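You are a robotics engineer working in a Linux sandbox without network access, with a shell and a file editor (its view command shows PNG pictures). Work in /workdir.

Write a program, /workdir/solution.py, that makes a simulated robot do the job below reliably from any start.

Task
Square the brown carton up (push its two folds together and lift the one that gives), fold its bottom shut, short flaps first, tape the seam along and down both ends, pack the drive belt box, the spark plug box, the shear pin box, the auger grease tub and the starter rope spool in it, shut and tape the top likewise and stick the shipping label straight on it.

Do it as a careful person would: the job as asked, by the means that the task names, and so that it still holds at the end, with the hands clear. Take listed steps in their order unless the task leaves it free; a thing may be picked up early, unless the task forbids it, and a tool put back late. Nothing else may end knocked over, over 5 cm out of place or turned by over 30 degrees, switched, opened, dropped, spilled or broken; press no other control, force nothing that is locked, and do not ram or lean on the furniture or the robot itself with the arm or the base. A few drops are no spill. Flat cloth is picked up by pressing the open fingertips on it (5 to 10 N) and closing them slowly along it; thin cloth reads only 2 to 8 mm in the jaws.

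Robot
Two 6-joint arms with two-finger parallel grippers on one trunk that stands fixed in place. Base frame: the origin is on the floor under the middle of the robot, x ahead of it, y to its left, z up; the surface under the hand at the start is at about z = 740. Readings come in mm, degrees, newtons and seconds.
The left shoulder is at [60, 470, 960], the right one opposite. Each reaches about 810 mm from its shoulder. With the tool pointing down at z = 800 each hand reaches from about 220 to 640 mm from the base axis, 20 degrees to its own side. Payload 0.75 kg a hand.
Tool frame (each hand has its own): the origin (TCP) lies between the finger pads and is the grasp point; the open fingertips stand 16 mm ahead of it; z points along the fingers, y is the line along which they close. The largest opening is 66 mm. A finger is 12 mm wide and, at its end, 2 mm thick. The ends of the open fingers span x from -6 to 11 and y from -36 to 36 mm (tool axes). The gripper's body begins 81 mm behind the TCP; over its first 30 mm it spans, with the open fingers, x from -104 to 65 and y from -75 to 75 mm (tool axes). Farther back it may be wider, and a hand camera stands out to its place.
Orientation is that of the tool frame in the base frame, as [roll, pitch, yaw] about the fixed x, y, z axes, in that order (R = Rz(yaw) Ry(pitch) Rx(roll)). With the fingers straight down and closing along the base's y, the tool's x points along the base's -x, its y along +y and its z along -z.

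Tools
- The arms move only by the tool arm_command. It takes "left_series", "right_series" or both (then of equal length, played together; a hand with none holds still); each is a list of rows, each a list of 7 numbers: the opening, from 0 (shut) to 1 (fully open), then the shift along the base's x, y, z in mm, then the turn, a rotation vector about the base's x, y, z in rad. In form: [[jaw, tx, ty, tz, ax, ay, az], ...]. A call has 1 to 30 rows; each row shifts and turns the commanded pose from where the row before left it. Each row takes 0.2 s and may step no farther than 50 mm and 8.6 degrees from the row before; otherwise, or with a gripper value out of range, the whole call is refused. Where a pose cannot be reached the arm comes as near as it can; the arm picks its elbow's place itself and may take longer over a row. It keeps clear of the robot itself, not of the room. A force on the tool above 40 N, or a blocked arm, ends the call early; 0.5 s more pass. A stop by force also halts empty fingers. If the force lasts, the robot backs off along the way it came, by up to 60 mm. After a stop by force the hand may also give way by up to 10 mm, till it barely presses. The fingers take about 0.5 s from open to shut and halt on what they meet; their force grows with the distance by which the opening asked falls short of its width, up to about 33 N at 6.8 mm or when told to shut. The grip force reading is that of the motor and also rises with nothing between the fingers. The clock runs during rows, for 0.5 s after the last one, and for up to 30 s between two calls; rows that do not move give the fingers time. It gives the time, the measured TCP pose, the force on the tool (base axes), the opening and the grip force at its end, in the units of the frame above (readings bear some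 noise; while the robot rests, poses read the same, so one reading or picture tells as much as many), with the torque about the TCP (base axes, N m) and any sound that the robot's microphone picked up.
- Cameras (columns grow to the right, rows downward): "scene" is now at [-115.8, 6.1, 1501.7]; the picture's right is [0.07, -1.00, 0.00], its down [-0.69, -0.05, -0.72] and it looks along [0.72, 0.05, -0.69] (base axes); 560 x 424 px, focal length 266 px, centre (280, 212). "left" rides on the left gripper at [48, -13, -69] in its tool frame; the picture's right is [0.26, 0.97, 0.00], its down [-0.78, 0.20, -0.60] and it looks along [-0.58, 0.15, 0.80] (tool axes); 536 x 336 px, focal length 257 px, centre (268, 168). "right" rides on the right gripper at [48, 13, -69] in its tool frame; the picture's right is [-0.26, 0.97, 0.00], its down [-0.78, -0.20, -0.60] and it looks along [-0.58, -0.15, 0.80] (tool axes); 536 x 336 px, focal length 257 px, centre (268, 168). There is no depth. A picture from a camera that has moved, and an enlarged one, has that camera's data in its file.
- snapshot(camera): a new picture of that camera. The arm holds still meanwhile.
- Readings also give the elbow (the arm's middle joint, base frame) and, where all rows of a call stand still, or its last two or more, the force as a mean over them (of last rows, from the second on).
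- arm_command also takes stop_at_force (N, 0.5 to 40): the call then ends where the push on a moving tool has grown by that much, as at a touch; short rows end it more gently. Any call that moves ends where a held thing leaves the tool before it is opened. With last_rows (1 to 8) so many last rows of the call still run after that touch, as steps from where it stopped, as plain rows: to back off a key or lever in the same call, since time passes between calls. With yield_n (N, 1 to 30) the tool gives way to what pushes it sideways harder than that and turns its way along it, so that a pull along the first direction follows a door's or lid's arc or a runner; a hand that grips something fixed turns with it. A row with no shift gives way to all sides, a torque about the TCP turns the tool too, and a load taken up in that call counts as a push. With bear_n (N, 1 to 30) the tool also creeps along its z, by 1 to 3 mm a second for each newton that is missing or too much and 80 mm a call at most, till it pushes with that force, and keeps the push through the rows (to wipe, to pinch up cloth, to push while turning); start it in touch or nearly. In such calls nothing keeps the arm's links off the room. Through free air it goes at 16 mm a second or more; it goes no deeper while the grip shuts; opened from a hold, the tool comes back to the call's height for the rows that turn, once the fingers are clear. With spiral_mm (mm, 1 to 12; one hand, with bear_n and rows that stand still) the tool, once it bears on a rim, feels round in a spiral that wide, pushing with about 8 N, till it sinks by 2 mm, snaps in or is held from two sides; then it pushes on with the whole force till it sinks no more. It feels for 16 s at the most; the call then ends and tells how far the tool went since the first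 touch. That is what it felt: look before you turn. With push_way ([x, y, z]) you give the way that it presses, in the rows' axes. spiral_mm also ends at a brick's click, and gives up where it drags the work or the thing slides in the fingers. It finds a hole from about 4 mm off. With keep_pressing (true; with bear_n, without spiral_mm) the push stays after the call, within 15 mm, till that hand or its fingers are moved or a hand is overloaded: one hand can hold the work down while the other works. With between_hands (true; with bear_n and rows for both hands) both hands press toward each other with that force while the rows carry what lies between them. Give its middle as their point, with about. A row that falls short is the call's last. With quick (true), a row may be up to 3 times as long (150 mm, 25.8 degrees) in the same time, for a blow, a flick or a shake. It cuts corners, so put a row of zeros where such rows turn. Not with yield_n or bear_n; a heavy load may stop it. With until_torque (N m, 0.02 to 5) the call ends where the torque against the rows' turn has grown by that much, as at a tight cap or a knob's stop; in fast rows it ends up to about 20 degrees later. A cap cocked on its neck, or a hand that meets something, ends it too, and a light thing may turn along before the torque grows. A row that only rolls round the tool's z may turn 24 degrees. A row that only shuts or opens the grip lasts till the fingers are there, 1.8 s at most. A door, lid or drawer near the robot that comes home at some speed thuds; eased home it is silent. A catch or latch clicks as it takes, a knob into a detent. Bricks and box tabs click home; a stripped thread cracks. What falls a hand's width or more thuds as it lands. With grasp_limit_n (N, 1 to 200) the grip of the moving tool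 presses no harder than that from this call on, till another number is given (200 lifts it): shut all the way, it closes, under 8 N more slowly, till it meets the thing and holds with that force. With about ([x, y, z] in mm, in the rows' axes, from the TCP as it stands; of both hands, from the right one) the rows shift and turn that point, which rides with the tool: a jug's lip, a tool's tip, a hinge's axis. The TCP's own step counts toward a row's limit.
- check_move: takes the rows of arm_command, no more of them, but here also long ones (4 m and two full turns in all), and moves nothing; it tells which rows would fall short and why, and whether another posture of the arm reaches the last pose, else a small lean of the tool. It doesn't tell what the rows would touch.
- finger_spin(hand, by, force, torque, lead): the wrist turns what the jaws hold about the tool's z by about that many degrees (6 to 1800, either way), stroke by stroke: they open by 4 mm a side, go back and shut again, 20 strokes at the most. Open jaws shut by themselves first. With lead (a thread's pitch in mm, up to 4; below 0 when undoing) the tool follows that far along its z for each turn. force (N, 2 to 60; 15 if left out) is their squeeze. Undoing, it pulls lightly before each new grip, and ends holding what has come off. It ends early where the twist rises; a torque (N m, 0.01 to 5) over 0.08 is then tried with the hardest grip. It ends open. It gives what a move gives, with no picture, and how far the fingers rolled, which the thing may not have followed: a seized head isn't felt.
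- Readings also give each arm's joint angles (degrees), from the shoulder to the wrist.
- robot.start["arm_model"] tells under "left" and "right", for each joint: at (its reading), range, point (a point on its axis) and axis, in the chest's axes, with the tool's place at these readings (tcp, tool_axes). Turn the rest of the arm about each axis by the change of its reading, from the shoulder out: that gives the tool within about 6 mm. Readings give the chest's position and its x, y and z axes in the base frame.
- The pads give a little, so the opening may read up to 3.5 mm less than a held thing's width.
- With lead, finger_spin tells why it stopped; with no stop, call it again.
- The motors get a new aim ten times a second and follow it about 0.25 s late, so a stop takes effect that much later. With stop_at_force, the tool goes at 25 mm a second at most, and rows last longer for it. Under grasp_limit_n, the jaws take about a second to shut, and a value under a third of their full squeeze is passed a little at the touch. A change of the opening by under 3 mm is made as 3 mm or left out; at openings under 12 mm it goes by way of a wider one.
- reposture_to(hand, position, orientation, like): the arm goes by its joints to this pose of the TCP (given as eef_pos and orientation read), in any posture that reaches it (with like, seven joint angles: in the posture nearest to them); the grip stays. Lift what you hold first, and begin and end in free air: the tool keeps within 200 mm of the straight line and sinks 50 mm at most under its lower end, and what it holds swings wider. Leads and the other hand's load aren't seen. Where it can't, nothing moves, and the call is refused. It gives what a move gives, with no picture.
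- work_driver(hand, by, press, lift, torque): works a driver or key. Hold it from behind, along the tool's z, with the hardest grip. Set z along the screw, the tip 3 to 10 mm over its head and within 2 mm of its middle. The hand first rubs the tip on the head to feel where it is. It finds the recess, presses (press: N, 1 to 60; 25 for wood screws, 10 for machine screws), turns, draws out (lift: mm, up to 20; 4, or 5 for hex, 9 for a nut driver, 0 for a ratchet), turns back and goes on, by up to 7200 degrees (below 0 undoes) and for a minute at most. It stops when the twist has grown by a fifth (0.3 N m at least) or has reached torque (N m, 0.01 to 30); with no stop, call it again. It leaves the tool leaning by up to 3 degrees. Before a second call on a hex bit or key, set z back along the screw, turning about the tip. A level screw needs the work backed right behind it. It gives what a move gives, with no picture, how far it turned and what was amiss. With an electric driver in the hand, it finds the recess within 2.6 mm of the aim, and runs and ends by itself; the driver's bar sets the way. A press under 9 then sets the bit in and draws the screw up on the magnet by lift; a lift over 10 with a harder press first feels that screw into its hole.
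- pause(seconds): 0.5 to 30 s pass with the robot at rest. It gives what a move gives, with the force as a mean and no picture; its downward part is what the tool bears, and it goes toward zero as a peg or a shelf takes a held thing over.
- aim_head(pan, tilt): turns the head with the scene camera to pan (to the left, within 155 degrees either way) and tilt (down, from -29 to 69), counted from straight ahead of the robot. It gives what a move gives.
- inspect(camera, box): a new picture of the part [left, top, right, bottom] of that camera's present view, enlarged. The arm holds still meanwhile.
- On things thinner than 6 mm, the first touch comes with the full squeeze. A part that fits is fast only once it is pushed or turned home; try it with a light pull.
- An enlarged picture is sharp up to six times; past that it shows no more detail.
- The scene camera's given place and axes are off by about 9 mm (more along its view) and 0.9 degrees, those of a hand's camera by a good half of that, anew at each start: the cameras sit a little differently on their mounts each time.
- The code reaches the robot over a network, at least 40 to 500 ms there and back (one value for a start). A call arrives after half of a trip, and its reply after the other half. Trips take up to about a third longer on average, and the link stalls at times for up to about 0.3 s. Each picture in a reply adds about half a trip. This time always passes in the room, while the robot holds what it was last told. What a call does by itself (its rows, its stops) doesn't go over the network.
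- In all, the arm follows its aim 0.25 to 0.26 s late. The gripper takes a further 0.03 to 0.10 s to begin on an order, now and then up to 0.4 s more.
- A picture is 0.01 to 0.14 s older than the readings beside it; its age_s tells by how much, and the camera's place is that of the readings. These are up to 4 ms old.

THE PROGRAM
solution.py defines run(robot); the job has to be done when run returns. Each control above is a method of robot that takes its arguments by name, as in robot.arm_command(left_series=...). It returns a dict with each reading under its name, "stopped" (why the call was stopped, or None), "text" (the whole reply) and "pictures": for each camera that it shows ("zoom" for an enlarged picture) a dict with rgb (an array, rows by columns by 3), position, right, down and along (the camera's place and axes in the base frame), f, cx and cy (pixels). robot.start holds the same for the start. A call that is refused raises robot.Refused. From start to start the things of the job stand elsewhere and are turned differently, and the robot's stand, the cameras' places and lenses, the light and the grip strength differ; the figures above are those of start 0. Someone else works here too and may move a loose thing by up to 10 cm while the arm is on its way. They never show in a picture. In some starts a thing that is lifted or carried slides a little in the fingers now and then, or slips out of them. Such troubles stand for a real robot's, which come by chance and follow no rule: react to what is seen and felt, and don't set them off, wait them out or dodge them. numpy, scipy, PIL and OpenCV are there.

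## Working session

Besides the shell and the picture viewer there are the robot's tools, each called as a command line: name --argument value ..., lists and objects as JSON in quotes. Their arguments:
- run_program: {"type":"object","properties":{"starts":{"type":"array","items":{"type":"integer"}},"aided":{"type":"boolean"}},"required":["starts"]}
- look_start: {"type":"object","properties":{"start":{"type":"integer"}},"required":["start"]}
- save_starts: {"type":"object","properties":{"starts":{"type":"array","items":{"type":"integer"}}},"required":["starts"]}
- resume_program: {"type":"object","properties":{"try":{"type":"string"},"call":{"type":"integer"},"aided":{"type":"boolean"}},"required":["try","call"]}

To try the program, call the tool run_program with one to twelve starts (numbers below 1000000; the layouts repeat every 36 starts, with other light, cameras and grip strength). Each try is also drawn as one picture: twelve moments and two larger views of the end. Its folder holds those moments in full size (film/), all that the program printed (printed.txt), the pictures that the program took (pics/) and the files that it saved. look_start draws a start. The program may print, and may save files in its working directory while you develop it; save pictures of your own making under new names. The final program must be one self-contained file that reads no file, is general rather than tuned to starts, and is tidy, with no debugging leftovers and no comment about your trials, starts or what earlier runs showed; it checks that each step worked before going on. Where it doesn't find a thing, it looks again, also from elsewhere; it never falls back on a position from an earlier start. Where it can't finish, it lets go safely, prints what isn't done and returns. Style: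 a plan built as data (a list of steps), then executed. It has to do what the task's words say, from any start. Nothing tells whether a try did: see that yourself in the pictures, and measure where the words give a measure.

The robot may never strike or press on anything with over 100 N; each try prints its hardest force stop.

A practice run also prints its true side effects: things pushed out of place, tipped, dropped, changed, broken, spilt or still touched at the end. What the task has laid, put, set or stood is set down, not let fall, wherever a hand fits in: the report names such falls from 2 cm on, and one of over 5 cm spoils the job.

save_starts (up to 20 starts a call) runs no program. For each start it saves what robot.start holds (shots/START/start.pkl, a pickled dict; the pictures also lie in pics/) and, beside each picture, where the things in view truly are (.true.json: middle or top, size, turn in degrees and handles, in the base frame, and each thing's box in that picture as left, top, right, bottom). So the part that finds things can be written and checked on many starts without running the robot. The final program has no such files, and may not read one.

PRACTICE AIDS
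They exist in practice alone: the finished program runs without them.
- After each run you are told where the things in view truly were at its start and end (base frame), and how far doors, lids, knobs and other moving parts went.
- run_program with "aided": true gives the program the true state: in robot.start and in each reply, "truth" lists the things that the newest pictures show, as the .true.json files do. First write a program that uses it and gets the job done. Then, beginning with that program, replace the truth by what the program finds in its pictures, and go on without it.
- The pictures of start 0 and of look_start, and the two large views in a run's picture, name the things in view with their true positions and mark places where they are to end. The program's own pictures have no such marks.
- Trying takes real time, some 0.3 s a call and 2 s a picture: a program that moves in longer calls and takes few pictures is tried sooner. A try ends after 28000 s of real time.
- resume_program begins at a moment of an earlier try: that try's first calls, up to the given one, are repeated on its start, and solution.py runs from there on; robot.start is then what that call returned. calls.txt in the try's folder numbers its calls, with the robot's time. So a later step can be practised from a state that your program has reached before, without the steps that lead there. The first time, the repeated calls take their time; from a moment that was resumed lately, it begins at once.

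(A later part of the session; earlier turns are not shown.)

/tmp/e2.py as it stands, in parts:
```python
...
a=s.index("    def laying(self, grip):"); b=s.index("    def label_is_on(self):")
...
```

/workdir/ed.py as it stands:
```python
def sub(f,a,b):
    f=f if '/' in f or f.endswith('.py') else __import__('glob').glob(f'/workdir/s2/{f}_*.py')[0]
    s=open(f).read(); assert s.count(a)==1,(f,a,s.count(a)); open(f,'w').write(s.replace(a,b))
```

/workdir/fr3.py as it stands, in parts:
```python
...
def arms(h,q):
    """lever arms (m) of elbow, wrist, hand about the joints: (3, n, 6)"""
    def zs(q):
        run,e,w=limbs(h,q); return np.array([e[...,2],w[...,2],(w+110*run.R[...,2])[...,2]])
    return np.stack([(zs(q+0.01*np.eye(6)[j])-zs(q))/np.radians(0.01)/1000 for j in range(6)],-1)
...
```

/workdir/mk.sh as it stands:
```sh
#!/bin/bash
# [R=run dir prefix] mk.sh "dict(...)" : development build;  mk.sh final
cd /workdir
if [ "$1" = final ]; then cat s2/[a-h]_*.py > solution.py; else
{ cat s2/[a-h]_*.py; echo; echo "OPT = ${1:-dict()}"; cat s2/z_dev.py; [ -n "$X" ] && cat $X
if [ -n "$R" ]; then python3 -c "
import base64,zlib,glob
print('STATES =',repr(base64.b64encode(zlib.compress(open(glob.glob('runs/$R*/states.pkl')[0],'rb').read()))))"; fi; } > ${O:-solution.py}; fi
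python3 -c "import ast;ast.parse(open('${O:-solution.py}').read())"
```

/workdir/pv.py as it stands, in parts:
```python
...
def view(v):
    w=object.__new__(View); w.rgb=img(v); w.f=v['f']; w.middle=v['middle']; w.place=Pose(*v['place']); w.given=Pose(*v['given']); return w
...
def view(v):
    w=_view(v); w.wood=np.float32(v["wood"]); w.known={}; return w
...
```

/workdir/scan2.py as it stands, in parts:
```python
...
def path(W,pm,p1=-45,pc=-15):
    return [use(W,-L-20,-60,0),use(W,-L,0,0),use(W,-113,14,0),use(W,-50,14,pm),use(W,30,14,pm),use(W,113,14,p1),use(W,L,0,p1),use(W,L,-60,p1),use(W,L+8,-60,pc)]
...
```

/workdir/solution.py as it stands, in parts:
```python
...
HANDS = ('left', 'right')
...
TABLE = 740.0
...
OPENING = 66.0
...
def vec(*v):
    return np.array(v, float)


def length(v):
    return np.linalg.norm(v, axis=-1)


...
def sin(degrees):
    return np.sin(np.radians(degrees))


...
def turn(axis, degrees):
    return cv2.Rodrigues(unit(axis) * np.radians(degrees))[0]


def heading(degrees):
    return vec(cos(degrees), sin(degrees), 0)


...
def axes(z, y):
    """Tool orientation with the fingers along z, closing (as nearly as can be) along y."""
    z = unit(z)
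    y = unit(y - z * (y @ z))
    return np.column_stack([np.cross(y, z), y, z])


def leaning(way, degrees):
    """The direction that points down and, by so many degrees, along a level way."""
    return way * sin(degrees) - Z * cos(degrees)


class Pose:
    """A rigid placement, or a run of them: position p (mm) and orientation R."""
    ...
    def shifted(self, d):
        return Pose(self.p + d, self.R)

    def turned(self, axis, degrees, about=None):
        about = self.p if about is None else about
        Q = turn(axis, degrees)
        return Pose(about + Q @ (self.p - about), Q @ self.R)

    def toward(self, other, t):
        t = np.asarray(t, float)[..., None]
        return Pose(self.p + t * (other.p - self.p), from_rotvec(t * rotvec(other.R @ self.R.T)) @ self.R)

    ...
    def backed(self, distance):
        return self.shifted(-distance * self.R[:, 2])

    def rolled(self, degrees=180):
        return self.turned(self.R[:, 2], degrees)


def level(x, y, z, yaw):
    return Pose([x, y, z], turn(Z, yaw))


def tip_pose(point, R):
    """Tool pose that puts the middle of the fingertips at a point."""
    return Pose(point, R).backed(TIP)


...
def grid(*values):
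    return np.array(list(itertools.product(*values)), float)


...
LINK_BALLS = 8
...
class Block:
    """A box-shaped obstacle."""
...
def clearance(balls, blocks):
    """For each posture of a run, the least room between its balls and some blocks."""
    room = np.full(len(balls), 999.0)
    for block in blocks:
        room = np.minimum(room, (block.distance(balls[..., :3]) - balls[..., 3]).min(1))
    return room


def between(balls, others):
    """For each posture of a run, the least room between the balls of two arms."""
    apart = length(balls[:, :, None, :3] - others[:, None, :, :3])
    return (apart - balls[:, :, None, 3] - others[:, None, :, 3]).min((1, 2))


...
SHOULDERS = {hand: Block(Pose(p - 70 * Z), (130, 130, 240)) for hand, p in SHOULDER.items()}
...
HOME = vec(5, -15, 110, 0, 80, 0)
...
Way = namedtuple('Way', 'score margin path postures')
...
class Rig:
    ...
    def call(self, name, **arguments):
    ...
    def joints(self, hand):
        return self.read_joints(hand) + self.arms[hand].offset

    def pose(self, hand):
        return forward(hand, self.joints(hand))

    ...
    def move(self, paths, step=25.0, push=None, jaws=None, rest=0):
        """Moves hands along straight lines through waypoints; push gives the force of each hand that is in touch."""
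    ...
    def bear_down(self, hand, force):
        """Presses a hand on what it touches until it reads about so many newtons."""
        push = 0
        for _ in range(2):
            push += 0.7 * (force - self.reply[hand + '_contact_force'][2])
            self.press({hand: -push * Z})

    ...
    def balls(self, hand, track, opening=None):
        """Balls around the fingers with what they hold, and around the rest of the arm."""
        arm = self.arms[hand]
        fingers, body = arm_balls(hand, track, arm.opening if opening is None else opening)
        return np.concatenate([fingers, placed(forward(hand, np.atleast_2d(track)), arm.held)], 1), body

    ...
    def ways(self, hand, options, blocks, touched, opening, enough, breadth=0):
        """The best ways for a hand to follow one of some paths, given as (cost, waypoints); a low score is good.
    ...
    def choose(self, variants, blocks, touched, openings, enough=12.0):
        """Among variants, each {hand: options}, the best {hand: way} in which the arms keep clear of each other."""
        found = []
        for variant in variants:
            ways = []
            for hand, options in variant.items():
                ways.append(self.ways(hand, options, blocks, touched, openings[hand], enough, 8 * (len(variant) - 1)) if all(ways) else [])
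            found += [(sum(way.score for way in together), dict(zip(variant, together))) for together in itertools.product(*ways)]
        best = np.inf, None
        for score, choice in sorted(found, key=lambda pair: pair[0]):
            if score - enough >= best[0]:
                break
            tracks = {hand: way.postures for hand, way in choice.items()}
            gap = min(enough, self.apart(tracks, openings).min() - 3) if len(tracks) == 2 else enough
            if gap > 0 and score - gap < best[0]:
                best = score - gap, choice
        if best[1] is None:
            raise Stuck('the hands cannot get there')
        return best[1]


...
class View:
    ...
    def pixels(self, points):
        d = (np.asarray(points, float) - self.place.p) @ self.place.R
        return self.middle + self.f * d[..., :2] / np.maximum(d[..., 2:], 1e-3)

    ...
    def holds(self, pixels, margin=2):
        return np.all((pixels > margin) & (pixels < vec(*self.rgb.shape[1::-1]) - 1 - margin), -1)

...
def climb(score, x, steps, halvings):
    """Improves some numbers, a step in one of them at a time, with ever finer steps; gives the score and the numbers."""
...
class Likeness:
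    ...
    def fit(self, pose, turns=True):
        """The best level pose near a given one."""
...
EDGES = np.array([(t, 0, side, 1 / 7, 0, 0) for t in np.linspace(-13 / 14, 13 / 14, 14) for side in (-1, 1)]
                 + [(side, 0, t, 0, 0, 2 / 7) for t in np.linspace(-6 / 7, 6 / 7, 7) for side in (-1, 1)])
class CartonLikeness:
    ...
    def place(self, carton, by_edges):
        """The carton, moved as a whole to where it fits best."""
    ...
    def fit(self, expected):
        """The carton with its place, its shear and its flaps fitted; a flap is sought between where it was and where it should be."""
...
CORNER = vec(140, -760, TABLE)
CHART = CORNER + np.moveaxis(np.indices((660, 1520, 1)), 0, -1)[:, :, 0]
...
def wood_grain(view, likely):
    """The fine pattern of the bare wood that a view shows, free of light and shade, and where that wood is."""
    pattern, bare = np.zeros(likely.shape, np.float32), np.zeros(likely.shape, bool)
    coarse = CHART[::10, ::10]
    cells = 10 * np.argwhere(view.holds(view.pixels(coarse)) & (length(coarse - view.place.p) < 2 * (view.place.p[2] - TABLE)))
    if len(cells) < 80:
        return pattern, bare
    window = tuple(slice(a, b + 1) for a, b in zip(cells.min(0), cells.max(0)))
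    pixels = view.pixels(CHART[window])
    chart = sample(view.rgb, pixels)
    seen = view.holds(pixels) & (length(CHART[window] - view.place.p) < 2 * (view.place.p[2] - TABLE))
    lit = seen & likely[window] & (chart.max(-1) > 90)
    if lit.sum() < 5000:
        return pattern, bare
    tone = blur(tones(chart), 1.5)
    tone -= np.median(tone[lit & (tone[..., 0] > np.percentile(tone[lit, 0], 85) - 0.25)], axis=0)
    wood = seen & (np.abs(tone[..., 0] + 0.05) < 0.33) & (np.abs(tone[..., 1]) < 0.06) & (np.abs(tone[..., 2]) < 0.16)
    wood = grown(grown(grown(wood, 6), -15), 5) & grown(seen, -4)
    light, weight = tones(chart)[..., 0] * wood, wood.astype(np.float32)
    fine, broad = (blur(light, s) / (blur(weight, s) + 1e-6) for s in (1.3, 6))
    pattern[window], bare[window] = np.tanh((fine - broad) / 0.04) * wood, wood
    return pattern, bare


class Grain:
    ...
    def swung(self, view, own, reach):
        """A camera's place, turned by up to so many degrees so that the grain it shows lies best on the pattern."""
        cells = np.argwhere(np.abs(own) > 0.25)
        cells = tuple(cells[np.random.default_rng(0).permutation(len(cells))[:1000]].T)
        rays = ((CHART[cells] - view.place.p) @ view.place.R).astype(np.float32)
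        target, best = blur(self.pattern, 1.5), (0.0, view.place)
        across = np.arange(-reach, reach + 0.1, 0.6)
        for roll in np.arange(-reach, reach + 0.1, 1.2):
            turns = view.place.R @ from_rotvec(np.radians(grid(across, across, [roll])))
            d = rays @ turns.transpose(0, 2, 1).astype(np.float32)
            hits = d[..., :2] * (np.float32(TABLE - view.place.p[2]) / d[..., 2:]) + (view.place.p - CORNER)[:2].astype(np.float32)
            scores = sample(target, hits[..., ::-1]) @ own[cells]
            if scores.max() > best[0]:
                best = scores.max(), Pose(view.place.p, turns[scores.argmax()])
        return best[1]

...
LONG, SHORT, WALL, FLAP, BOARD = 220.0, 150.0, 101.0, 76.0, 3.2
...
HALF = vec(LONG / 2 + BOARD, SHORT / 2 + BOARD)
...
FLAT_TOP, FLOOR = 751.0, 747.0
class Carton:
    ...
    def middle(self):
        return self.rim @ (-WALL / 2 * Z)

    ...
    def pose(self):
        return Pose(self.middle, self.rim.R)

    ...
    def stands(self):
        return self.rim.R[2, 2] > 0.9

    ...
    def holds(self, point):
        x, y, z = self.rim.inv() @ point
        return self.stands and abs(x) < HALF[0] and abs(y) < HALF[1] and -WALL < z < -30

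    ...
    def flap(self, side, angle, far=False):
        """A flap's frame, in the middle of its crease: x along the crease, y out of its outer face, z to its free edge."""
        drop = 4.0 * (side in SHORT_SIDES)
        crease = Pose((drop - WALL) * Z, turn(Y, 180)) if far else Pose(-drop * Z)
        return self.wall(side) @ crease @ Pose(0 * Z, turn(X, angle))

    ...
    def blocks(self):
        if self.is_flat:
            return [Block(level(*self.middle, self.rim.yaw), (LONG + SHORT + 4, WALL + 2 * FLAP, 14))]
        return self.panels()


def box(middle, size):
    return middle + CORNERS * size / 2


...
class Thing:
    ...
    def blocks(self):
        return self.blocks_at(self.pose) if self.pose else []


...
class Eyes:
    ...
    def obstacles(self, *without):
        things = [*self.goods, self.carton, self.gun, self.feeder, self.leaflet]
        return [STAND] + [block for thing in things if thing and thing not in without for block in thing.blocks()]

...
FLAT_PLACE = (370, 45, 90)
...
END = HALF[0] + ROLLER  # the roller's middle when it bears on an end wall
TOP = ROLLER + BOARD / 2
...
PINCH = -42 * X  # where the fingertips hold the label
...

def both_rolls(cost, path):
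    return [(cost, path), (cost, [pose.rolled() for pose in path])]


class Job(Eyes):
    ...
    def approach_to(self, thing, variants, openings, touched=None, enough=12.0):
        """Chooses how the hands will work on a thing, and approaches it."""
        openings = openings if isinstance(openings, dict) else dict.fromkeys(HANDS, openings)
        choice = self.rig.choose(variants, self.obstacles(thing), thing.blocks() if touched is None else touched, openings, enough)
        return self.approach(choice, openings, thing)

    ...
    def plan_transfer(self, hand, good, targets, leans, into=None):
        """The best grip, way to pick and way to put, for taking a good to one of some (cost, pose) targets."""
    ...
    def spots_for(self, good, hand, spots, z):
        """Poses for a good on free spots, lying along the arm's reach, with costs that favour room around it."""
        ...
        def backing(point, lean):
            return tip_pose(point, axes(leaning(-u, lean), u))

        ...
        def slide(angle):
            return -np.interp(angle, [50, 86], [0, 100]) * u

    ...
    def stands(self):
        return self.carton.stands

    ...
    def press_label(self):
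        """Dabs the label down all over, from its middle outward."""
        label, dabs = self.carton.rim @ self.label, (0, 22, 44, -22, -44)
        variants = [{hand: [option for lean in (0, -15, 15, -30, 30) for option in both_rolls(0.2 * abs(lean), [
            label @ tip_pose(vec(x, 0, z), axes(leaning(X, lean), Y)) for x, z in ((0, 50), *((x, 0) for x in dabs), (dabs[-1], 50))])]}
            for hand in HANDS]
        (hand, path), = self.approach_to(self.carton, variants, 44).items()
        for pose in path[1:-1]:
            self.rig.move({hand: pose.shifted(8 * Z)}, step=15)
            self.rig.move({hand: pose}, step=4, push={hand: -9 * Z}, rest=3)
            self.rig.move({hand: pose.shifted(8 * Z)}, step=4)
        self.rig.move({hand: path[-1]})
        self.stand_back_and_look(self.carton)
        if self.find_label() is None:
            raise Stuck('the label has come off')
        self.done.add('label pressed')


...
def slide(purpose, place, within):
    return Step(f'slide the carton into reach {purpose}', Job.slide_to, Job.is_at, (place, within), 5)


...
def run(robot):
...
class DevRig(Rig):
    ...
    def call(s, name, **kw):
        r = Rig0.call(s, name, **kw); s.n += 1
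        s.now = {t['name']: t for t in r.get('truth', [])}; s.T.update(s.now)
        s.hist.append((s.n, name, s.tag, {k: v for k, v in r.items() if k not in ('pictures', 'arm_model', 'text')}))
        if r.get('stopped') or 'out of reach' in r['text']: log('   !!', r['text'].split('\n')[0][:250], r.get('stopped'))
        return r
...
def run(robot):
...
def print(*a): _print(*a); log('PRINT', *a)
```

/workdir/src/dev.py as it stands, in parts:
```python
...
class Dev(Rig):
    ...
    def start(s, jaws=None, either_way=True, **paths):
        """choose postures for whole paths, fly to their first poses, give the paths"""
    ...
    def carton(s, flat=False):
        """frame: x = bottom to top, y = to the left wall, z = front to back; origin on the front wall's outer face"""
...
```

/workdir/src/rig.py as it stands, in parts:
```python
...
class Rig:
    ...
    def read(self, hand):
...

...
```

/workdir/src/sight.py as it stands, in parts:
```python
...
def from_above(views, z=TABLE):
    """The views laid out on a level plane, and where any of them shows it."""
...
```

```bash
cd /workdir; cat > _e.py <<'EOF'
from ed import sub
sub('g','(END + 14, -2, -58, 0, 0),\n               (END, -2, -58, -16, 0), (END, -23, -58, -19, 0)','(END + 14, -6, -58, 0, 0),\n               (END, -6, -58, -16, 0), (END, -24, -58, -19, 0)')
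sub('g',"rig.bear_down('left', 28)","rig.bear_down('left', 25 if part == 'start' else 28)")
EOF
python3 _e.py; sed -n 140,275p s2/a_kin.py; cat s2/e_eyes.py; ./mk.sh final; awk '{ if (length($0)>120) n120++; if (length($0)>130) n130++; if (length($0)>140) n140++ } END {print NR, n120, n130, n140}' solution.py; python3 -m pyflakes solution.py 2>&1 | head
```

```text
    for i in range(1, max(map(len, paths.values()))):
        legs = {h: (p[min(i, len(p)) - 1], p[min(i, len(p) - 1)]) for h, p in paths.items()}
        n = max(1, int(np.ceil(max(max(vec(*a.gap(b)) / [step, turn_step]) for a, b in legs.values()) - 1e-3)))
        for h, (a, b) in legs.items():
            runs[h].append(a.toward(b, np.arange(1, n + 1) / n))
    return {h: Pose(np.concatenate([r.p for r in run]), np.concatenate([r.R for r in run])) for h, run in runs.items()}


# ---------------------------------------------------------------- arm kinematics

SHOULDER = {'left': vec(60, 470, 960), 'right': vec(60, -470, 960)}
MIRROR = {'left': vec(-1, 1, 1, -1, 1, -1), 'right': np.ones(6)}
UPPER, UPPER_LEAN, FORE, HAND = 305.85, 11.227, 300.0, 199.7
JOINT_LOW = vec(-175, -104, UPPER_LEAN + 6, -175, -105, -175)
JOINT_HIGH = vec(175, 70, 178, 175, 126, 175)
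WRIST_TO_TOOL = np.array([[0, 0, 1.0], [0, 1, 0], [-1, 0, 0]])


def about_axis(i, degrees):
    j, k = (i + 1) % 3, (i + 2) % 3
    R = np.zeros(np.shape(degrees) + (3, 3))
    R[..., i, i] = 1
    R[..., j, j] = R[..., k, k] = cos(degrees)
    R[..., k, j], R[..., j, k] = sin(degrees), -sin(degrees)
    return R


def limbs(hand, joints):
    """Tool pose, elbow and wrist for six joint angles, or for a run of them."""
    q = (joints * MIRROR[hand]).T
    waist = about_axis(2, q[0])
    elbow = SHOULDER[hand] + (waist @ about_axis(1, q[1] + UPPER_LEAN))[..., 2] * UPPER
    fore = waist @ about_axis(1, q[1] + q[2] - 90)
    wrist = elbow + fore[..., 0] * FORE
    R = fore @ about_axis(0, q[3]) @ about_axis(1, q[4]) @ about_axis(0, q[5]) @ WRIST_TO_TOOL
    return Pose(wrist + HAND * R[..., 2], R), elbow, wrist


def forward(hand, joints):
    return limbs(hand, joints)[0]


def inverse(hand, pose, bend):
    """Elbow-up joint angles with the wrist bent one way (1) or the other (-1); the arm stretches where it is too short."""
    w = pose.p - HAND * pose.R[..., 2] - SHOULDER[hand]
    d = length(w)

    def corner(a, b, opposite):
        return np.degrees(np.arccos(np.clip((a * a + b * b - opposite * opposite) / (2 * a * b), -1, 1)))

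    q0 = azimuth(w)
    q1 = np.degrees(np.arccos(w[..., 2] / d)) - corner(UPPER, d, FORE) - UPPER_LEAN
    q2 = 180 - corner(UPPER, FORE, d) + UPPER_LEAN
    M = about_axis(1, 90 - q1 - q2) @ about_axis(2, -q0) @ pose.R @ WRIST_TO_TOOL.T
    q3 = np.arctan2(bend * M[..., 1, 0], -bend * M[..., 2, 0])
    q4 = bend * np.arccos(np.clip(M[..., 0, 0], -1, 1))
    q5 = np.arctan2(bend * M[..., 0, 1], bend * M[..., 0, 2])
    return np.stack([q0, q1, q2, *np.degrees([q3, q4, q5])], -1) * MIRROR[hand]


def follow(hand, run, bend):
    """Joint angles along a run of poses, without jumps of a whole turn."""
    return np.degrees(np.unwrap(np.radians(inverse(hand, run, bend)), axis=0))


def slack(q):
    """Degrees left to the nearest joint limit or to the outstretched elbow."""
    return min((q - JOINT_LOW).min(), (JOINT_HIGH - q).min())


# ---------------------------------------------------------------- keeping clear

def grid(*values):
    return np.array(list(itertools.product(*values)), float)


# The gripper behind the fingers as balls (x, y, z, radius) in the tool's axes.
GRIPPER = np.vstack([grid((-18, 18), (-40, -15, 15, 40), (-91, -101), [10]),
                     grid((-12, 12), (-65, 65), (-91, -101), [10]),
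                     grid((-94, -70, -45), (-12, 12), (-93, -105), [10]),
                     [[50, 0, -82, 16], [0, 0, -135, 33], [0, 0, -170, 36], [0, 0, -200, 40]]])
FINGER = grid((4, 18, 32, 46, 60, 75), (-1, 1), (-1, 1))
LINK_BALLS = 8


def placed(run, balls):
    """Balls given in the tool's axes, at each pose of a run."""
    middles = run.p[..., None, :] + balls[:, :3] @ np.swapaxes(run.R, -1, -2)
    return np.concatenate([middles, np.broadcast_to(balls[:, 3:], (*middles.shape[:-1], 1))], -1)


def arm_balls(hand, joints, width):
    """Balls that cover the fingers and the rest of an arm, at each posture of a run."""
    run, elbow, wrist = limbs(hand, np.atleast_2d(joints))
    back, across, side = FINGER.T
    fingers = np.c_[across * (3 + 0.42 * np.minimum(back, 60)), side * (width / 2 + 0.445 * np.minimum(back, 70) - 1),
                    TIP - back, np.full(len(back), 3)]
    links = np.stack([elbow + t * (wrist - elbow) for t in np.linspace(0, 1, LINK_BALLS)], 1)
    links = np.concatenate([links, np.full((*links.shape[:2], 1), 34)], -1)
    return placed(run, fingers), np.concatenate([placed(run, GRIPPER), links], 1)


CORNERS = grid((-1, 1), (-1, 1), (-1, 1))


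class Block:
    """A box-shaped obstacle."""

    def __init__(self, pose, size):
        self.pose, self.half = pose, vec(*size) / 2

    def corners(self):
        return self.pose @ (CORNERS * self.half)

    def distance(self, points):
        d = np.abs((points - self.pose.p) @ self.pose.R) - self.half
        return length(np.maximum(d, 0)) + np.minimum(d.max(-1), 0)


def clearance(balls, blocks):
    """For each posture of a run, the least room between its balls and some blocks."""
    room = np.full(len(balls), 999.0)
    for block in blocks:
        room = np.minimum(room, (block.distance(balls[..., :3]) - balls[..., 3]).min(1))
    return room


def between(balls, others):
    """For each posture of a run, the least room between the balls of two arms."""
    apart = length(balls[:, :, None, :3] - others[:, None, :, :3])
    return (apart - balls[:, :, None, 3] - others[:, None, :, 3]).min((1, 2))


BENCH = Block(Pose([400, 0, TABLE - 100]), (2000, 3000, 200))
STAND = Block(Pose([-113, 0, 740]), (600, 1600, 204))
SHOULDERS = {hand: Block(Pose(p - 70 * Z), (130, 130, 240)) for hand, p in SHOULDER.items()}


# ---------------------------------------------------------------- looking

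# Postures, left and right, from which the hand cameras see the bench at many angles.
SURVEY_POSTURES = [((63, 39, 61, -49, 89, -150), (34, -5, 92, 16, 88, 63)),
                   ((55, 33, 48, -28, 78, -123), (22, -7, 111, 10, 53, 129)),
                   ((51, -3, 132, -80, 36, -44), (50, 31, 61, -16, 62, 150)),
                   ((24, 16, 80, 21, 75, 12), (60, 17, 78, 10, 67, 105)),
                   ((32, 21, 72, -2, 76, 96), (46, 51, 37, 40, 88, 22)),
                   ((7, 14, 104, 45, 71, 95), (72, 19, 75, -33, 75, -78)),
                   ((39, 0, 110, -24, 51, 104), (54, 16, 97, -49, 32, -148)),
                   ((39, 39, 35, 25, 90, 129), (29, 10, 90, 26, 82, -30))]
UNSEEN = [STAND, Block(Pose([450, 0, 780]), (600, 1400, 80)), *Leaflet(Pose([590, 0, TABLE])).blocks()]


class Cameras:
    """Takes pictures and gives them with the true places of their cameras."""

    def __init__(self, rig):
        self.rig = rig
        self.scene_error = np.zeros(6)
        self.scene, self.bench = None, None
        self.wood = dict.fromkeys(('scene', *HANDS), np.zeros(3))

    def whole(self):
        self.scene = View(self.rig.call('snapshot', camera='scene')['pictures']['scene'], self.wood['scene'])
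        self.scene.place = nudged(self.scene.given, self.scene_error)
        return self.scene

    def zoom(self, point, radius):
        """An enlarged picture from the scene camera that shows so many millimetres around a point."""
        size = vec(*self.scene.rgb.shape[1::-1])
        half = np.clip(self.scene.f * radius / ((point - self.scene.place.p) @ self.scene.place.R[:, 2]), 35, 200) * size / size[1]
        middle = np.clip(self.scene.pixels(point), half, size - half)
        part = [int(round(v)) for v in (*(middle - half), *(middle + half))]
        view = View(self.rig.call('inspect', camera='scene', box=part)['pictures']['zoom'], self.wood['scene'])
        view.place = nudged(view.given, self.scene_error)
        return view

    def tiles(self):
        return [self.zoom(vec(x, y, TABLE), 150) for x in (330, 580) for y in (480, 160, -160, -480)]

    def overview(self):
        return [self.zoom(vec(450, y, TABLE), 245) for y in (400, 0, -400)]

    def mount(self, hand, view):
        return forward(hand, self.rig.read_joints(hand)).inv() @ view.given

    def from_hand(self, hand):
        view = View(self.rig.call('snapshot', camera=hand)['pictures'][hand], self.wood[hand])
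        view.place = nudged(self.rig.pose(hand) @ self.mount(hand, view), self.rig.arms[hand].mount)
        return view

    def calibrate(self):
        """Finds the joints' offsets and the cameras' true places, by tying what the hands see to what the head sees."""
        self.rig.call('aim_head', pan=0, tilt=52)
        self.scene_error = np.zeros(6)
        self.whole()
        views, ties = {'scene': self.tiles(), 'left': [], 'right': []}, []
        grain = Grain(views['scene'])
        for postures in SURVEY_POSTURES:
            self.rig.travel(dict(zip(HANDS, np.array(postures, float))), UNSEEN)
            for hand in HANDS:
                view = self.from_hand(hand)
                views[hand].append(view)
                tie = grain.tie(view, 7.2)
                if tie:
                    ties.append((hand, self.rig.read_joints(hand), self.mount(hand, view), *tie))
        self.rig.travel(dict.fromkeys(HANDS, HOME), UNSEEN)
        if min(sum(tie[0] == hand for tie in ties) for hand in HANDS) < 4:
            raise Stuck('a hand camera does not find the bench')
        x = calibrate(ties, grain.place)
        for arm, own in zip(self.rig.arms.values(), x[:24].reshape(2, 12)):
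            arm.offset, arm.mount = own[:6], own[6:]
        self.scene_error, self.bench = x[24:], grain.bench()
        self.wood = {camera: wood_tones(own) for camera, own in views.items()}
        self.whole()
2270 88 33 6
python3.13: No module named pyflakes
```

```bash
cd /workdir; awk 'length($0)>126 {print FILENAME":"FNR":"length($0)":"$0}' s2/[a-h]_*.py | cut -c4-
```

```text
b_rig.py:16:129:    """Degrees that each joint is told to go beyond its place: to push with a force, against its sag and against its friction."""
b_rig.py:18:127:    work = np.array([run.p @ (force + load * Z), 8 * elbow[:, 2] + 17.5 * wrist[:, 2] + 5.5 * run.p[:, 2], load * run.p[:, 2]])
b_rig.py:168:128:        self.call('arm_command', grasp_limit_n=force, **{hand + '_series': [[self.arms[hand].opening / OPENING, *[0] * 6]] * 4})
b_rig.py:187:135:        return np.min([clearance(balls, blocks), clearance(balls[:, :-LINK_BALLS], [SHOULDERS[hand]]), between(balls, others)], axis=0)
b_rig.py:192:134:        return between(*(np.concatenate(self.balls(h, t.take(steps, 0, mode='clip'), openings.get(h)), 1) for h, t in tracks.items()))
b_rig.py:218:135:        postures = {h: q for h, q in postures.items() if np.abs(self.joints(h) - q).max() > 2.5 or openings[h] != self.arms[h].opening}
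b_rig.py:267:129:                    found.append(Way(cost + 0.005 * np.abs(track[0] - HOME).sum() + (bend < 0) - margin, margin, path, postures))
b_rig.py:276:139:                ways.append(self.ways(hand, options, blocks, touched, openings[hand], enough, 8 * (len(variant) - 1)) if all(ways) else [])
b_rig.py:277:130:            found += [(sum(way.score for way in together), dict(zip(variant, together))) for together in itertools.product(*ways)]
c_sight.py:53:131:        over, on = np.sqrt(np.maximum(0, [c[0] * b * b - c[1] * a * b + c[2] * a * a, c[0] * a * a + c[1] * a * b + c[2] * b * b]))
c_sight.py:171:129:    """Where in a region, at a height and not behind some blocks, a view shows a thing best; its first part is the one sought."""
c_sight.py:202:128:        """The sharpness and the length of each piece of edge that is in sight; pieces that fall together share their length."""
c_sight.py:205:143:        points, spans = ((part * half @ R.transpose(0, 2, 1) + shift).reshape(-1, 3) for part, shift in ((EDGES[:, :3], p), (EDGES[:, 3:], 0)))
c_sight.py:208:127:        behind = (way[..., 0] > 0) & (np.abs(own[..., 1]) > 1) & (np.abs(own + way * (eye - own)) < half - 1)[..., ::2].all(-1)
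c_sight.py:238:134:        """The carton with its place, its shear and its flaps fitted; a flap is sought between where it was and where it should be."""
c_sight.py:284:127:    cells = 10 * np.argwhere(view.holds(view.pixels(coarse)) & (length(coarse - view.place.p) < 2 * (view.place.p[2] - TABLE)))
c_sight.py:326:131:            hits = d[..., :2] * (np.float32(TABLE - view.place.p[2]) / d[..., 2:]) + (view.place.p - CORNER)[:2].astype(np.float32)
d_things.py:30:131:        return cls(Pose(vec(*middle[:2], TABLE + BOARD + SHORT / 2 * sin(shear)) + WALL / 2 * R[:, 2], R), shear, [0] * 4, [0] * 4)
d_things.py:99:127:            far_flaps.append(Block(self.flap(side, self.far_flaps[side], True) @ Pose(FLAP / 2 * Z), (width - 4, BOARD, FLAP)))
d_things.py:194:137:    parts = [(LABEL, 'white'), (box(69 * X, vec(14, 90, 0)), 'dark'), *((box(vec(30, y, 0), vec(80, 10, 0)), 'dark') for y in (-48, 48))]
e_eyes.py:34:131:        half = np.clip(self.scene.f * radius / ((point - self.scene.place.p) @ self.scene.place.R[:, 2]), 35, 200) * size / size[1]
f_find.py:29:140:        leaflet = likeness.fit(max((level(x, y, TABLE, 0) for x, y in grid(range(480, 840, 20), range(-400, 401, 50))), key=likeness.total))
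f_find.py:58:134:            choice = self.rig.choose([{hand: options(hand)} for hand in free], self.obstacles(), [], dict.fromkeys(free, OPENING), 30)
f_find.py:133:127:        found = grip(climb(score, max((vec(swing, 0, 0, 0) for swing in range(-51, 31, 3)), key=score), vec(2, 1, 3, 3), 3)[1])
g_job.py:21:127:              (-END, 2, 57, 11, 0), (-END + 3, 30, 50, 0, 0), (-97, 34, 36, 0, 0), (-100, TOP, 32, 2, 9), (-50, TOP, 22, 2, 9),
g_job.py:62:128:        """Brings the hands to the starts of their chosen ways, makes sure that the work is still there, and gives the paths."""
g_job.py:72:131:        choice = self.rig.choose(variants, self.obstacles(thing), thing.blocks() if touched is None else touched, openings, enough)
g_job.py:95:132:        pinching = {hand: 30 for hand, arm in self.rig.arms.items() if arm.opening < 1 < self.rig.width(hand) and not len(arm.held)}
g_job.py:134:134:            down = level(*good.pose.p, good.pose.yaw + yaw) @ Pose(max(0, OPENING / 2 * abs(sin(sway)) - 9) * Z, turn(X, sway)) @ grip
g_job.py:225:139:        aside = [(x, y, 0.04 * (545 - y) + 0.02 * abs(x - 430)) for x, y in grid(range(290, 600, 15), (360, 385, 430, 455, 480, 520, 545))]
g_job.py:231:128:            plan = self.plan_transfer(hand, good, self.spots_for(good, hand, spots, z), (0, -20, 20, -35, 35, -50, 50, -62, 62))
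g_job.py:251:132:        plan = self.plan_transfer('left', good, [(0, slot), (0, slot.rolled())], (0, -8, 8, -15, 15, -21, 21, -27, 27), self.carton)
g_job.py:269:132:        start, goal = level(*self.carton.middle[:2], FLAT_TOP, self.carton.rim.yaw), level(*FLAT_PLACE[:2], FLAT_TOP, FLAT_PLACE[2])
g_job.py:282:134:                variant[hand] += both_rolls(30 * (1 - share) + 0.1 * lean, [path[0].shifted(40 * Z), *path, path[-1].shifted(40 * Z)])
g_job.py:299:129:        """The left hand backs one fold; the right pushes the other toward it and lifts it, past square, as card springs back."""
g_job.py:313:132:        self.approach_to(self.carton, [{h: [(0, [p.shifted(above), p])] for h, p in beside.items()}], {'left': 0, 'right': OPENING})
g_job.py:330:133:                backer = backing(back + slide(angle) + np.interp(angle, [35, 86], [0, 10]) * Z, np.interp(angle, [35, 75], [25, 36]))
g_job.py:357:135:            stations = [Pose([*(start.p + share * (goal.p - start.p))[:2], TABLE + z], turn(Z, part * swing) @ turn(u, tilt) @ start.R)
g_job.py:358:128:                        for tilt, part, z, share in ((20, 0, 125, 0), (45, 0.1, 170, 0), (70, 0.45, 185, 0.4), (90, 1, 170, 1))]
g_job.py:360:148:            options += both_rolls(0.2 * abs(slant - 35), [bent.backed(45).shifted(40 * Z), bent.backed(45), bent, *carried, carried[-1].backed(50)])
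g_job.py:391:133:                options += both_rolls(30 * (1 - share) + 0.2 * abs(lean), [path[0].shifted(60 * Z), *path, path[-1].shifted(60 * Z)])
g_job.py:440:142:        keys = [(start.shifted(70 * Z), 0, 40, 60), (start, 0, 40, 25), (start, 0, 40, 0), (start.shifted(40 * Z), 0, 40, 0), (top, 0, 30, 0)]
g_job.py:442:147:        keys += [(end.shifted(40 * Z), 180, -28, 0), (end, 180, -28, 0), (end.shifted(15 * Z), 180, -28, 40), (end.shifted(120 * Z), 180, -28, 70)]
g_job.py:447:130:            grip = tip_pose(signs[hand] * vec(length(HALF) - 31 + gap, 11.7, 0), axes(leaning(-out, 90 - tilt), np.cross(out, Z)))
g_job.py:458:129:            rig.move({h: paths[h][i].shifted(deeper * inward[h]) for h in HANDS}, push={h: 12 * inward[h] for h in HANDS}, **how)
g_job.py:528:141:        keys = [(0, 55, 45), (15, 55, 45), (30, 55, 45), (45, 52, 45), (60, 50, 45), (75, 48, 42), (94, 48, 42), (40, 60, 45), (10, 110, 45)]
g_job.py:545:128:        """Lifts the handle in an eased grip, so that it swings until its end bears against the palm, and then grips it hard."""
g_job.py:623:146:            holds = [(0.1 * abs(lean - 50), [(rim @ tip_pose(vec(-30, -55, z), axes(leaning(heading(way), lean), heading(way + 90)))).backed(back)
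g_job.py:626:129:        rolls = [(0.5 * abs(more), [self.rolling(x, z, lean + more) for x, z, lean, *_ in stroke]) for more in (0, -4, 4, -8, 8)]
g_job.py:657:131:        """Ways to peel the label off, by (skew, roll) of the fingers in its plane, that let it be laid where the carton stands."""
g_job.py:663:138:                path = [grip.turned(Y, tilt, PINCH).shifted(vec(x, 0, z)) for x, z in ((-43, 50), (-38, 3), (0, 0), (-3, 15), (-18, 110))]
g_job.py:664:132:                options.append((0.3 * abs(tilt - 20) + 0.3 * abs(skew) + lays[0].score, [self.feeder.pose @ pose for pose in path]))
g_job.py:723:136:            label @ tip_pose(vec(x, 0, z), axes(leaning(X, lean), Y)) for x, z in ((0, 50), *((x, 0) for x in dabs), (dabs[-1], 50))])]}
```

```bash
cd /workdir; rm -rf s2_bak_096; cp -r s2 s2_bak_096; cat > _e.py <<'EOF'
from ed import sub
sub('b','"""Degrees that each joint is told to go beyond its place: to push with a force, against its sag and against its friction."""','"""Degrees by which each joint is sent beyond its place: to push with a force, against sag and against friction."""')
sub('c','"""Where in a region, at a height and not behind some blocks, a view shows a thing best; its first part is the one sought."""','"""Where in a region, at a height and not behind some blocks, a view shows a thing best, sought by its first part."""')
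sub('c','"""The sharpness and the length of each piece of edge that is in sight; pieces that fall together share their length."""','"""Sharpness and length of each piece of edge in sight; pieces that fall together share their length."""')
sub('c','"""The carton with its place, its shear and its flaps fitted; a flap is sought between where it was and where it should be."""','"""The carton with its place, shear and flaps fitted; a flap is sought from where it was to where it should be."""')
sub('g','"""Brings the hands to the starts of their chosen ways, makes sure that the work is still there, and gives the paths."""','"""Brings the hands to the starts of their ways, makes sure that the work is still there, and gives the paths."""')
sub('g','"""The left hand backs one fold; the right pushes the other toward it and lifts it, past square, as card springs back."""','"""The left hand backs one fold; the right pushes the other to it and lifts it past square, as card springs back."""')
sub('g','"""Lifts the handle in an eased grip, so that it swings until its end bears against the palm, and then grips it hard."""','"""Lifts the handle in an eased grip, so that it swings until its end bears on the palm, then grips it hard."""')
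sub('g','"""Ways to peel the label off, by (skew, roll) of the fingers in its plane, that let it be laid where the carton stands."""','"""Ways to peel the label off, with the fingers askew or rolled, that let it be laid where the carton stands."""')
sub('g','''            holds = [(0.1 * abs(lean - 50), [(rim @ tip_pose(vec(-30, -55, z), axes(leaning(heading(way), lean), heading(way + 90)))).backed(back)
                                             for z, back in ((45, 50), (20, 0), (4, 0))])
                     for lean in (50, 38, 62) for way in (145, 125, 105, 90)]''','''            holds = [(0.1 * abs(lean - 50), [(rim @ tip_pose(vec(-30, -55, z), R)).backed(back)
                                             for z, back in ((45, 50), (20, 0), (4, 0))])
                     for lean in (50, 38, 62) for way in (145, 125, 105, 90)
                     for R in [axes(leaning(heading(way), lean), heading(way + 90))]]''')
sub('g','''        variants = [{hand: [option for lean in (0, -15, 15, -30, 30) for option in both_rolls(0.2 * abs(lean), [
            label @ tip_pose(vec(x, 0, z), axes(leaning(X, lean), Y)) for x, z in ((0, 50), *((x, 0) for x in dabs), (dabs[-1], 50))])]}
            for hand in HANDS]
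        (hand, path), = self.approach_to(self.carton, variants, 44).items()''','''        points, options = [50 * Z, *(x * X for x in dabs), vec(dabs[-1], 0, 50)], []
        for lean in (0, -15, 15, -30, 30):
            options += both_rolls(0.2 * abs(lean), [label @ tip_pose(point, axes(leaning(X, lean), Y)) for point in points])
        (hand, path), = self.approach_to(self.carton, [{hand: options} for hand in HANDS], 44).items()''')
sub('g','''        start, goal = level(*self.carton.middle[:2], FLAT_TOP, self.carton.rim.yaw), level(*FLAT_PLACE[:2], FLAT_TOP, FLAT_PLACE[2])''','''        start = level(*self.carton.middle[:2], FLAT_TOP, self.carton.rim.yaw)
        goal = level(*FLAT_PLACE[:2], FLAT_TOP, FLAT_PLACE[2])''')
sub('f','''        leaflet = likeness.fit(max((level(x, y, TABLE, 0) for x, y in grid(range(480, 840, 20), range(-400, 401, 50))), key=likeness.total))''','''        guesses = [level(x, y, TABLE, 0) for x, y in grid(range(480, 840, 20), range(-400, 401, 50))]
        leaflet = likeness.fit(max(guesses, key=likeness.total))''')
sub('f','''        found = grip(climb(score, max((vec(swing, 0, 0, 0) for swing in range(-51, 31, 3)), key=score), vec(2, 1, 3, 3), 3)[1])''','''        guess = max((vec(swing, 0, 0, 0) for swing in range(-51, 31, 3)), key=score)
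        found = grip(climb(score, guess, vec(2, 1, 3, 3), 3)[1])''')
sub('g','''            down = level(*good.pose.p, good.pose.yaw + yaw) @ Pose(max(0, OPENING / 2 * abs(sin(sway)) - 9) * Z, turn(X, sway)) @ grip''','''            swayed = Pose(max(0, OPENING / 2 * abs(sin(sway)) - 9) * Z, turn(X, sway))
            down = level(*good.pose.p, good.pose.yaw + yaw) @ swayed @ grip''')
sub('g','''            options += both_rolls(0.2 * abs(slant - 35), [bent.backed(45).shifted(40 * Z), bent.backed(45), bent, *carried, carried[-1].backed(50)])''','''            path = [bent.backed(45).shifted(40 * Z), bent.backed(45), bent, *carried, carried[-1].backed(50)]
            options += both_rolls(0.2 * abs(slant - 35), path)''')
sub('g','''            stations = [Pose([*(start.p + share * (goal.p - start.p))[:2], TABLE + z], turn(Z, part * swing) @ turn(u, tilt) @ start.R)
                        for tilt, part, z, share in ((20, 0, 125, 0), (45, 0.1, 170, 0), (70, 0.45, 185, 0.4), (90, 1, 170, 1))]''','''            keys = (20, 0, 125, 0), (45, 0.1, 170, 0), (70, 0.45, 185, 0.4), (90, 1, 170, 1)
            stations = [Pose([*start.toward(goal, share).p[:2], TABLE + z], turn(Z, part * swing) @ turn(u, tilt) @ start.R)
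                        for tilt, part, z, share in keys]''')
sub('g','''                backer = backing(back + slide(angle) + np.interp(angle, [35, 86], [0, 10]) * Z, np.interp(angle, [35, 75], [25, 36]))''','''                rise, lean = np.interp(angle, [35, 86], [0, 10]), np.interp(angle, [35, 75], [25, 36])
                backer = backing(back + slide(angle) + rise * Z, lean)''')
sub('g','''        self.approach_to(self.carton, [{h: [(0, [p.shifted(above), p])] for h, p in beside.items()}], {'left': 0, 'right': OPENING})''','''        variant = {hand: [(0, [pose.shifted(above), pose])] for hand, pose in beside.items()}
        self.approach_to(self.carton, [variant], {'left': 0, 'right': OPENING})''')
sub('g','''        choice = self.rig.choose(variants, self.obstacles(thing), thing.blocks() if touched is None else touched, openings, enough)''','''        touched = thing.blocks() if touched is None else touched
        choice = self.rig.choose(variants, self.obstacles(thing), touched, openings, enough)''')
sub('g','''        plan = self.plan_transfer('left', good, [(0, slot), (0, slot.rolled())], (0, -8, 8, -15, 15, -21, 21, -27, 27), self.carton)''','''        leans = 0, -8, 8, -15, 15, -21, 21, -27, 27
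        plan = self.plan_transfer('left', good, [(0, slot), (0, slot.rolled())], leans, self.carton)''')
sub('g','''            plan = self.plan_transfer(hand, good, self.spots_for(good, hand, spots, z), (0, -20, 20, -35, 35, -50, 50, -62, 62))''','''            targets = self.spots_for(good, hand, spots, z)
            plan = self.plan_transfer(hand, good, targets, (0, -20, 20, -35, 35, -50, 50, -62, 62))''')
sub('g','''                variant[hand] += both_rolls(30 * (1 - share) + 0.1 * lean, [path[0].shifted(40 * Z), *path, path[-1].shifted(40 * Z)])''','''                variant[hand] += both_rolls(30 * (1 - share) + 0.1 * lean, from_above(path, 40))''')
sub('g','''                options += both_rolls(30 * (1 - share) + 0.2 * abs(lean), [path[0].shifted(60 * Z), *path, path[-1].shifted(60 * Z)])''','''                options += both_rolls(30 * (1 - share) + 0.2 * abs(lean), from_above(path, 60))''')
sub('g','''def both_rolls(''','''def from_above(path, height):
    return [path[0].shifted(height * Z), *path, path[-1].shifted(height * Z)]


def both_rolls(''')
sub('g','''            grip = tip_pose(signs[hand] * vec(length(HALF) - 31 + gap, 11.7, 0), axes(leaning(-out, 90 - tilt), np.cross(out, Z)))
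''','''            point = signs[hand] * vec(length(HALF) - 31 + gap, 11.7, 0)
            grip = tip_pose(point, axes(leaning(-out, 90 - tilt), np.cross(out, Z)))
''')
sub('g','''            rig.move({h: paths[h][i].shifted(deeper * inward[h]) for h in HANDS}, push={h: 12 * inward[h] for h in HANDS}, **how)''','''            goals = {h: paths[h][i].shifted(deeper * inward[h]) for h in HANDS}
            rig.move(goals, push={h: 12 * inward[h] for h in HANDS}, **how)''')
sub('g','''                path = [grip.turned(Y, tilt, PINCH).shifted(vec(x, 0, z)) for x, z in ((-43, 50), (-38, 3), (0, 0), (-3, 15), (-18, 110))]
                options.append((0.3 * abs(tilt - 20) + 0.3 * abs(skew) + lays[0].score, [self.feeder.pose @ pose for pose in path]))''','''                path = [self.feeder.pose @ grip.turned(Y, tilt, PINCH).shifted(vec(x, 0, z))
                        for x, z in ((-43, 50), (-38, 3), (0, 0), (-3, 15), (-18, 110))]
                options.append((0.3 * abs(tilt - 20) + 0.3 * abs(skew) + lays[0].score, path))''')
sub('b','''        self.call('arm_command', grasp_limit_n=force, **{hand + '_series': [[self.arms[hand].opening / OPENING, *[0] * 6]] * 4})''','''        still = [self.arms[hand].opening / OPENING, *[0] * 6]
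        self.call('arm_command', grasp_limit_n=force, **{hand + '_series': [still] * 4})''')
sub('b','''        return between(*(np.concatenate(self.balls(h, t.take(steps, 0, mode='clip'), openings.get(h)), 1) for h, t in tracks.items()))''','''        tracks = {h: track.take(steps, 0, mode='clip') for h, track in tracks.items()}
        return between(*(np.concatenate(self.balls(h, track, openings.get(h)), 1) for h, track in tracks.items()))''')
sub('b','''                    found.append(Way(cost + 0.005 * np.abs(track[0] - HOME).sum() + (bend < 0) - margin, margin, path, postures))''','''                    score = cost + 0.005 * np.abs(track[0] - HOME).sum() + (bend < 0) - margin
                    found.append(Way(score, margin, path, postures))''')
sub('b','''            ways = []
            for hand, options in variant.items():
                ways.append(self.ways(hand, options, blocks, touched, openings[hand], enough, 8 * (len(variant) - 1)) if all(ways) else [])''','''            ways, breadth = [], 8 * (len(variant) - 1)
            for hand, options in variant.items():
                ways.append(self.ways(hand, options, blocks, touched, openings[hand], enough, breadth) if all(ways) else [])''')
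sub('d','''        return cls(Pose(vec(*middle[:2], TABLE + BOARD + SHORT / 2 * sin(shear)) + WALL / 2 * R[:, 2], R), shear, [0] * 4, [0] * 4)''','''        middle = vec(*middle[:2], TABLE + BOARD + SHORT / 2 * sin(shear))
        return cls(Pose(middle + WALL / 2 * R[:, 2], R), shear, [0] * 4, [0] * 4)''')
sub('d','''            far_flaps.append(Block(self.flap(side, self.far_flaps[side], True) @ Pose(FLAP / 2 * Z), (width - 4, BOARD, FLAP)))
            if side not in without:
                flaps.append(Block(self.flap(side, self.flaps[side]) @ Pose(FLAP / 2 * Z), (width - 4, BOARD, FLAP)))''','''            middle, size = Pose(FLAP / 2 * Z), (width - 4, BOARD, FLAP)
            far_flaps.append(Block(self.flap(side, self.far_flaps[side], True) @ middle, size))
            if side not in without:
                flaps.append(Block(self.flap(side, self.flaps[side]) @ middle, size))''')
sub('e','''        half = np.clip(self.scene.f * radius / ((point - self.scene.place.p) @ self.scene.place.R[:, 2]), 35, 200) * size / size[1]''','''        depth = (point - self.scene.place.p) @ self.scene.place.R[:, 2]
        half = np.clip(self.scene.f * radius / depth, 35, 200) * size / size[1]''')
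sub('f','''            choice = self.rig.choose([{hand: options(hand)} for hand in free], self.obstacles(), [], dict.fromkeys(free, OPENING), 30)''','''            variants = [{hand: options(hand)} for hand in free]
            choice = self.rig.choose(variants, self.obstacles(), [], dict.fromkeys(free, OPENING), 30)''')
sub('c','''        over, on = np.sqrt(np.maximum(0, [c[0] * b * b - c[1] * a * b + c[2] * a * a, c[0] * a * a + c[1] * a * b + c[2] * b * b]))''','''        over = np.sqrt(np.maximum(0, c[0] * b * b - c[1] * a * b + c[2] * a * a))
        on = np.sqrt(np.maximum(0, c[0] * a * a + c[1] * a * b + c[2] * b * b))''')
sub('c','''        points, spans = ((part * half @ R.transpose(0, 2, 1) + shift).reshape(-1, 3) for part, shift in ((EDGES[:, :3], p), (EDGES[:, 3:], 0)))''','''        points = (EDGES[:, :3] * half @ R.transpose(0, 2, 1) + p).reshape(-1, 3)
        spans = (EDGES[:, 3:] * half @ R.transpose(0, 2, 1)).reshape(-1, 3)''')
sub('c','''        behind = (way[..., 0] > 0) & (np.abs(own[..., 1]) > 1) & (np.abs(own + way * (eye - own)) < half - 1)[..., ::2].all(-1)''','''        crosses = (np.abs(own + way * (eye - own)) < half - 1)[..., ::2].all(-1)
        behind = (way[..., 0] > 0) & (np.abs(own[..., 1]) > 1) & crosses''')
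sub('c','''    cells = 10 * np.argwhere(view.holds(view.pixels(coarse)) & (length(coarse - view.place.p) < 2 * (view.place.p[2] - TABLE)))''','''    cells = 10 * np.argwhere(view.holds(view.pixels(coarse)) & (length(coarse - view.place.p) < reach))''')
sub('c','''    coarse = CHART[::10, ::10]
''','''    coarse, reach = CHART[::10, ::10], 2 * (view.place.p[2] - TABLE)
''')
sub('c','''(length(CHART[window] - view.place.p) < 2 * (view.place.p[2] - TABLE))''','''(length(CHART[window] - view.place.p) < reach)''')
sub('c','''            hits = d[..., :2] * (np.float32(TABLE - view.place.p[2]) / d[..., 2:]) + (view.place.p - CORNER)[:2].astype(np.float32)''','''            hits = eye[:2] - d[..., :2] * (eye[2] / d[..., 2:])''')
sub('c','''        across = np.arange(-reach, reach + 0.1, 0.6)
''','''        across, eye = np.arange(-reach, reach + 0.1, 0.6), np.float32(view.place.p - CORNER)
''')
sub('b','''        return np.min([clearance(balls, blocks), clearance(balls[:, :-LINK_BALLS], [SHOULDERS[hand]]), between(balls, others)], axis=0)''','''        to_shoulder = clearance(balls[:, :-LINK_BALLS], [SHOULDERS[hand]])
        return np.min([clearance(balls, blocks), to_shoulder, between(balls, others)], axis=0)''')
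sub('b','''        work = np.array''','''        work = np.array''') if 0 else None
sub('b','''    work = np.array([run.p @ (force + load * Z), 8 * elbow[:, 2] + 17.5 * wrist[:, 2] + 5.5 * run.p[:, 2], load * run.p[:, 2]])''','''    lifting = 8 * elbow[:, 2] + 17.5 * wrist[:, 2] + 5.5 * run.p[:, 2]
    work = np.array([run.p @ (force + load * Z), lifting, load * run.p[:, 2]])''')
sub('b','''q).max() > 2.5 or openings[h]''','''q).max() > 2.5 or openings[h]''')
sub('b','''postures.items() if np.abs(self.joints(h) - q).max() > 2.5''','''postures.items()
                    if np.abs(self.joints(h) - q).max() > 2.5''')
sub('b','''dict(zip(variant, together))) for together''','''dict(zip(variant, together)))
                      for together''')
sub('d',''''dark'), *((box(vec(30, y, 0)''',''''dark'),
             *((box(vec(30, y, 0)''')
sub('g','''              (-END, 2, 57, 11, 0), (-END + 3, 30, 50, 0, 0), (-97, 34, 36, 0, 0), (-100, TOP, 32, 2, 9), (-50, TOP, 22, 2, 9),
              (-4, TOP''','''              (-END, 2, 57, 11, 0), (-END + 3, 30, 50, 0, 0), (-97, 34, 36, 0, 0), (-100, TOP, 32, 2, 9),
              (-50, TOP, 22, 2, 9), (-4, TOP''')
sub('g','''self.rig.arms.items() if arm.opening < 1''','''self.rig.arms.items()
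                    if arm.opening < 1''')
sub('g','''abs(x - 430)) for x, y in grid(range(290''','''abs(x - 430))
                 for x, y in grid(range(290''')
sub('g','''(start, 0, 40, 0), (start.shifted(40 * Z), 0, 40, 0), (top, 0, 30, 0)]
        keys += [(top, roll, 0, 0) for roll in range(0, 181, 30)]
        keys += [(end.shifted(40 * Z), 180, -28, 0), (end, 180, -28, 0), (end.shifted(15 * Z), 180, -28, 40), (end.shifted(120 * Z), 180, -28, 70)]''','''(start, 0, 40, 0),
                (start.shifted(40 * Z), 0, 40, 0), (top, 0, 30, 0), *((top, roll, 0, 0) for roll in range(0, 181, 30)),
                (end.shifted(40 * Z), 180, -28, 0), (end, 180, -28, 0),
                (end.shifted(15 * Z), 180, -28, 40), (end.shifted(120 * Z), 180, -28, 70)]''')
sub('g','''(75, 48, 42), (94, 48, 42), (40, 60, 45)''','''(75, 48, 42), (94, 48, 42),
                (40, 60, 45)''')
sub('g','''for x, z, lean, *_ in stroke]) for more''','''for x, z, lean, *_ in stroke])
                 for more''')
EOF
python3 _e.py; awk 'length($0)>126 {print FILENAME":"FNR":"length($0)":"$0}' s2/[a-h]_*.py | cut -c4-; ./mk.sh final; python3 - <<'EOF'
import ast,re,collections
src=open('/workdir/solution.py').read(); t=ast.parse(src)
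names=collections.Counter(re.findall(r'[A-Za-z_]\w*',src))
for n in ast.walk(t):
    if isinstance(n,(ast.FunctionDef,ast.ClassDef)) and names[n.name]<2: print('unused def',n.name)
    if isinstance(n,ast.Name) and isinstance(n.ctx,ast.Store) and names[n.id]<2: print('unused name',n.id)
    if isinstance(n,ast.Attribute) and isinstance(n.ctx,ast.Store) and names[n.attr]<2: print('unused attr',n.attr)
    if isinstance(n,ast.FunctionDef):
        st={x.id for x in ast.walk(n) if isinstance(x,ast.Name) and isinstance(x.ctx,ast.Store)}|{a.arg for a in n.args.args}
        ld={x.id for x in ast.walk(n) if isinstance(x,ast.Name) and isinstance(x.ctx,ast.Load)}
        u=[x for x in st-ld if not x.startswith('_') and x not in('self','cls')]
        if u: print(n.name,u)
EOF
```

```text
unused def __matmul__
unused def __getitem__
```

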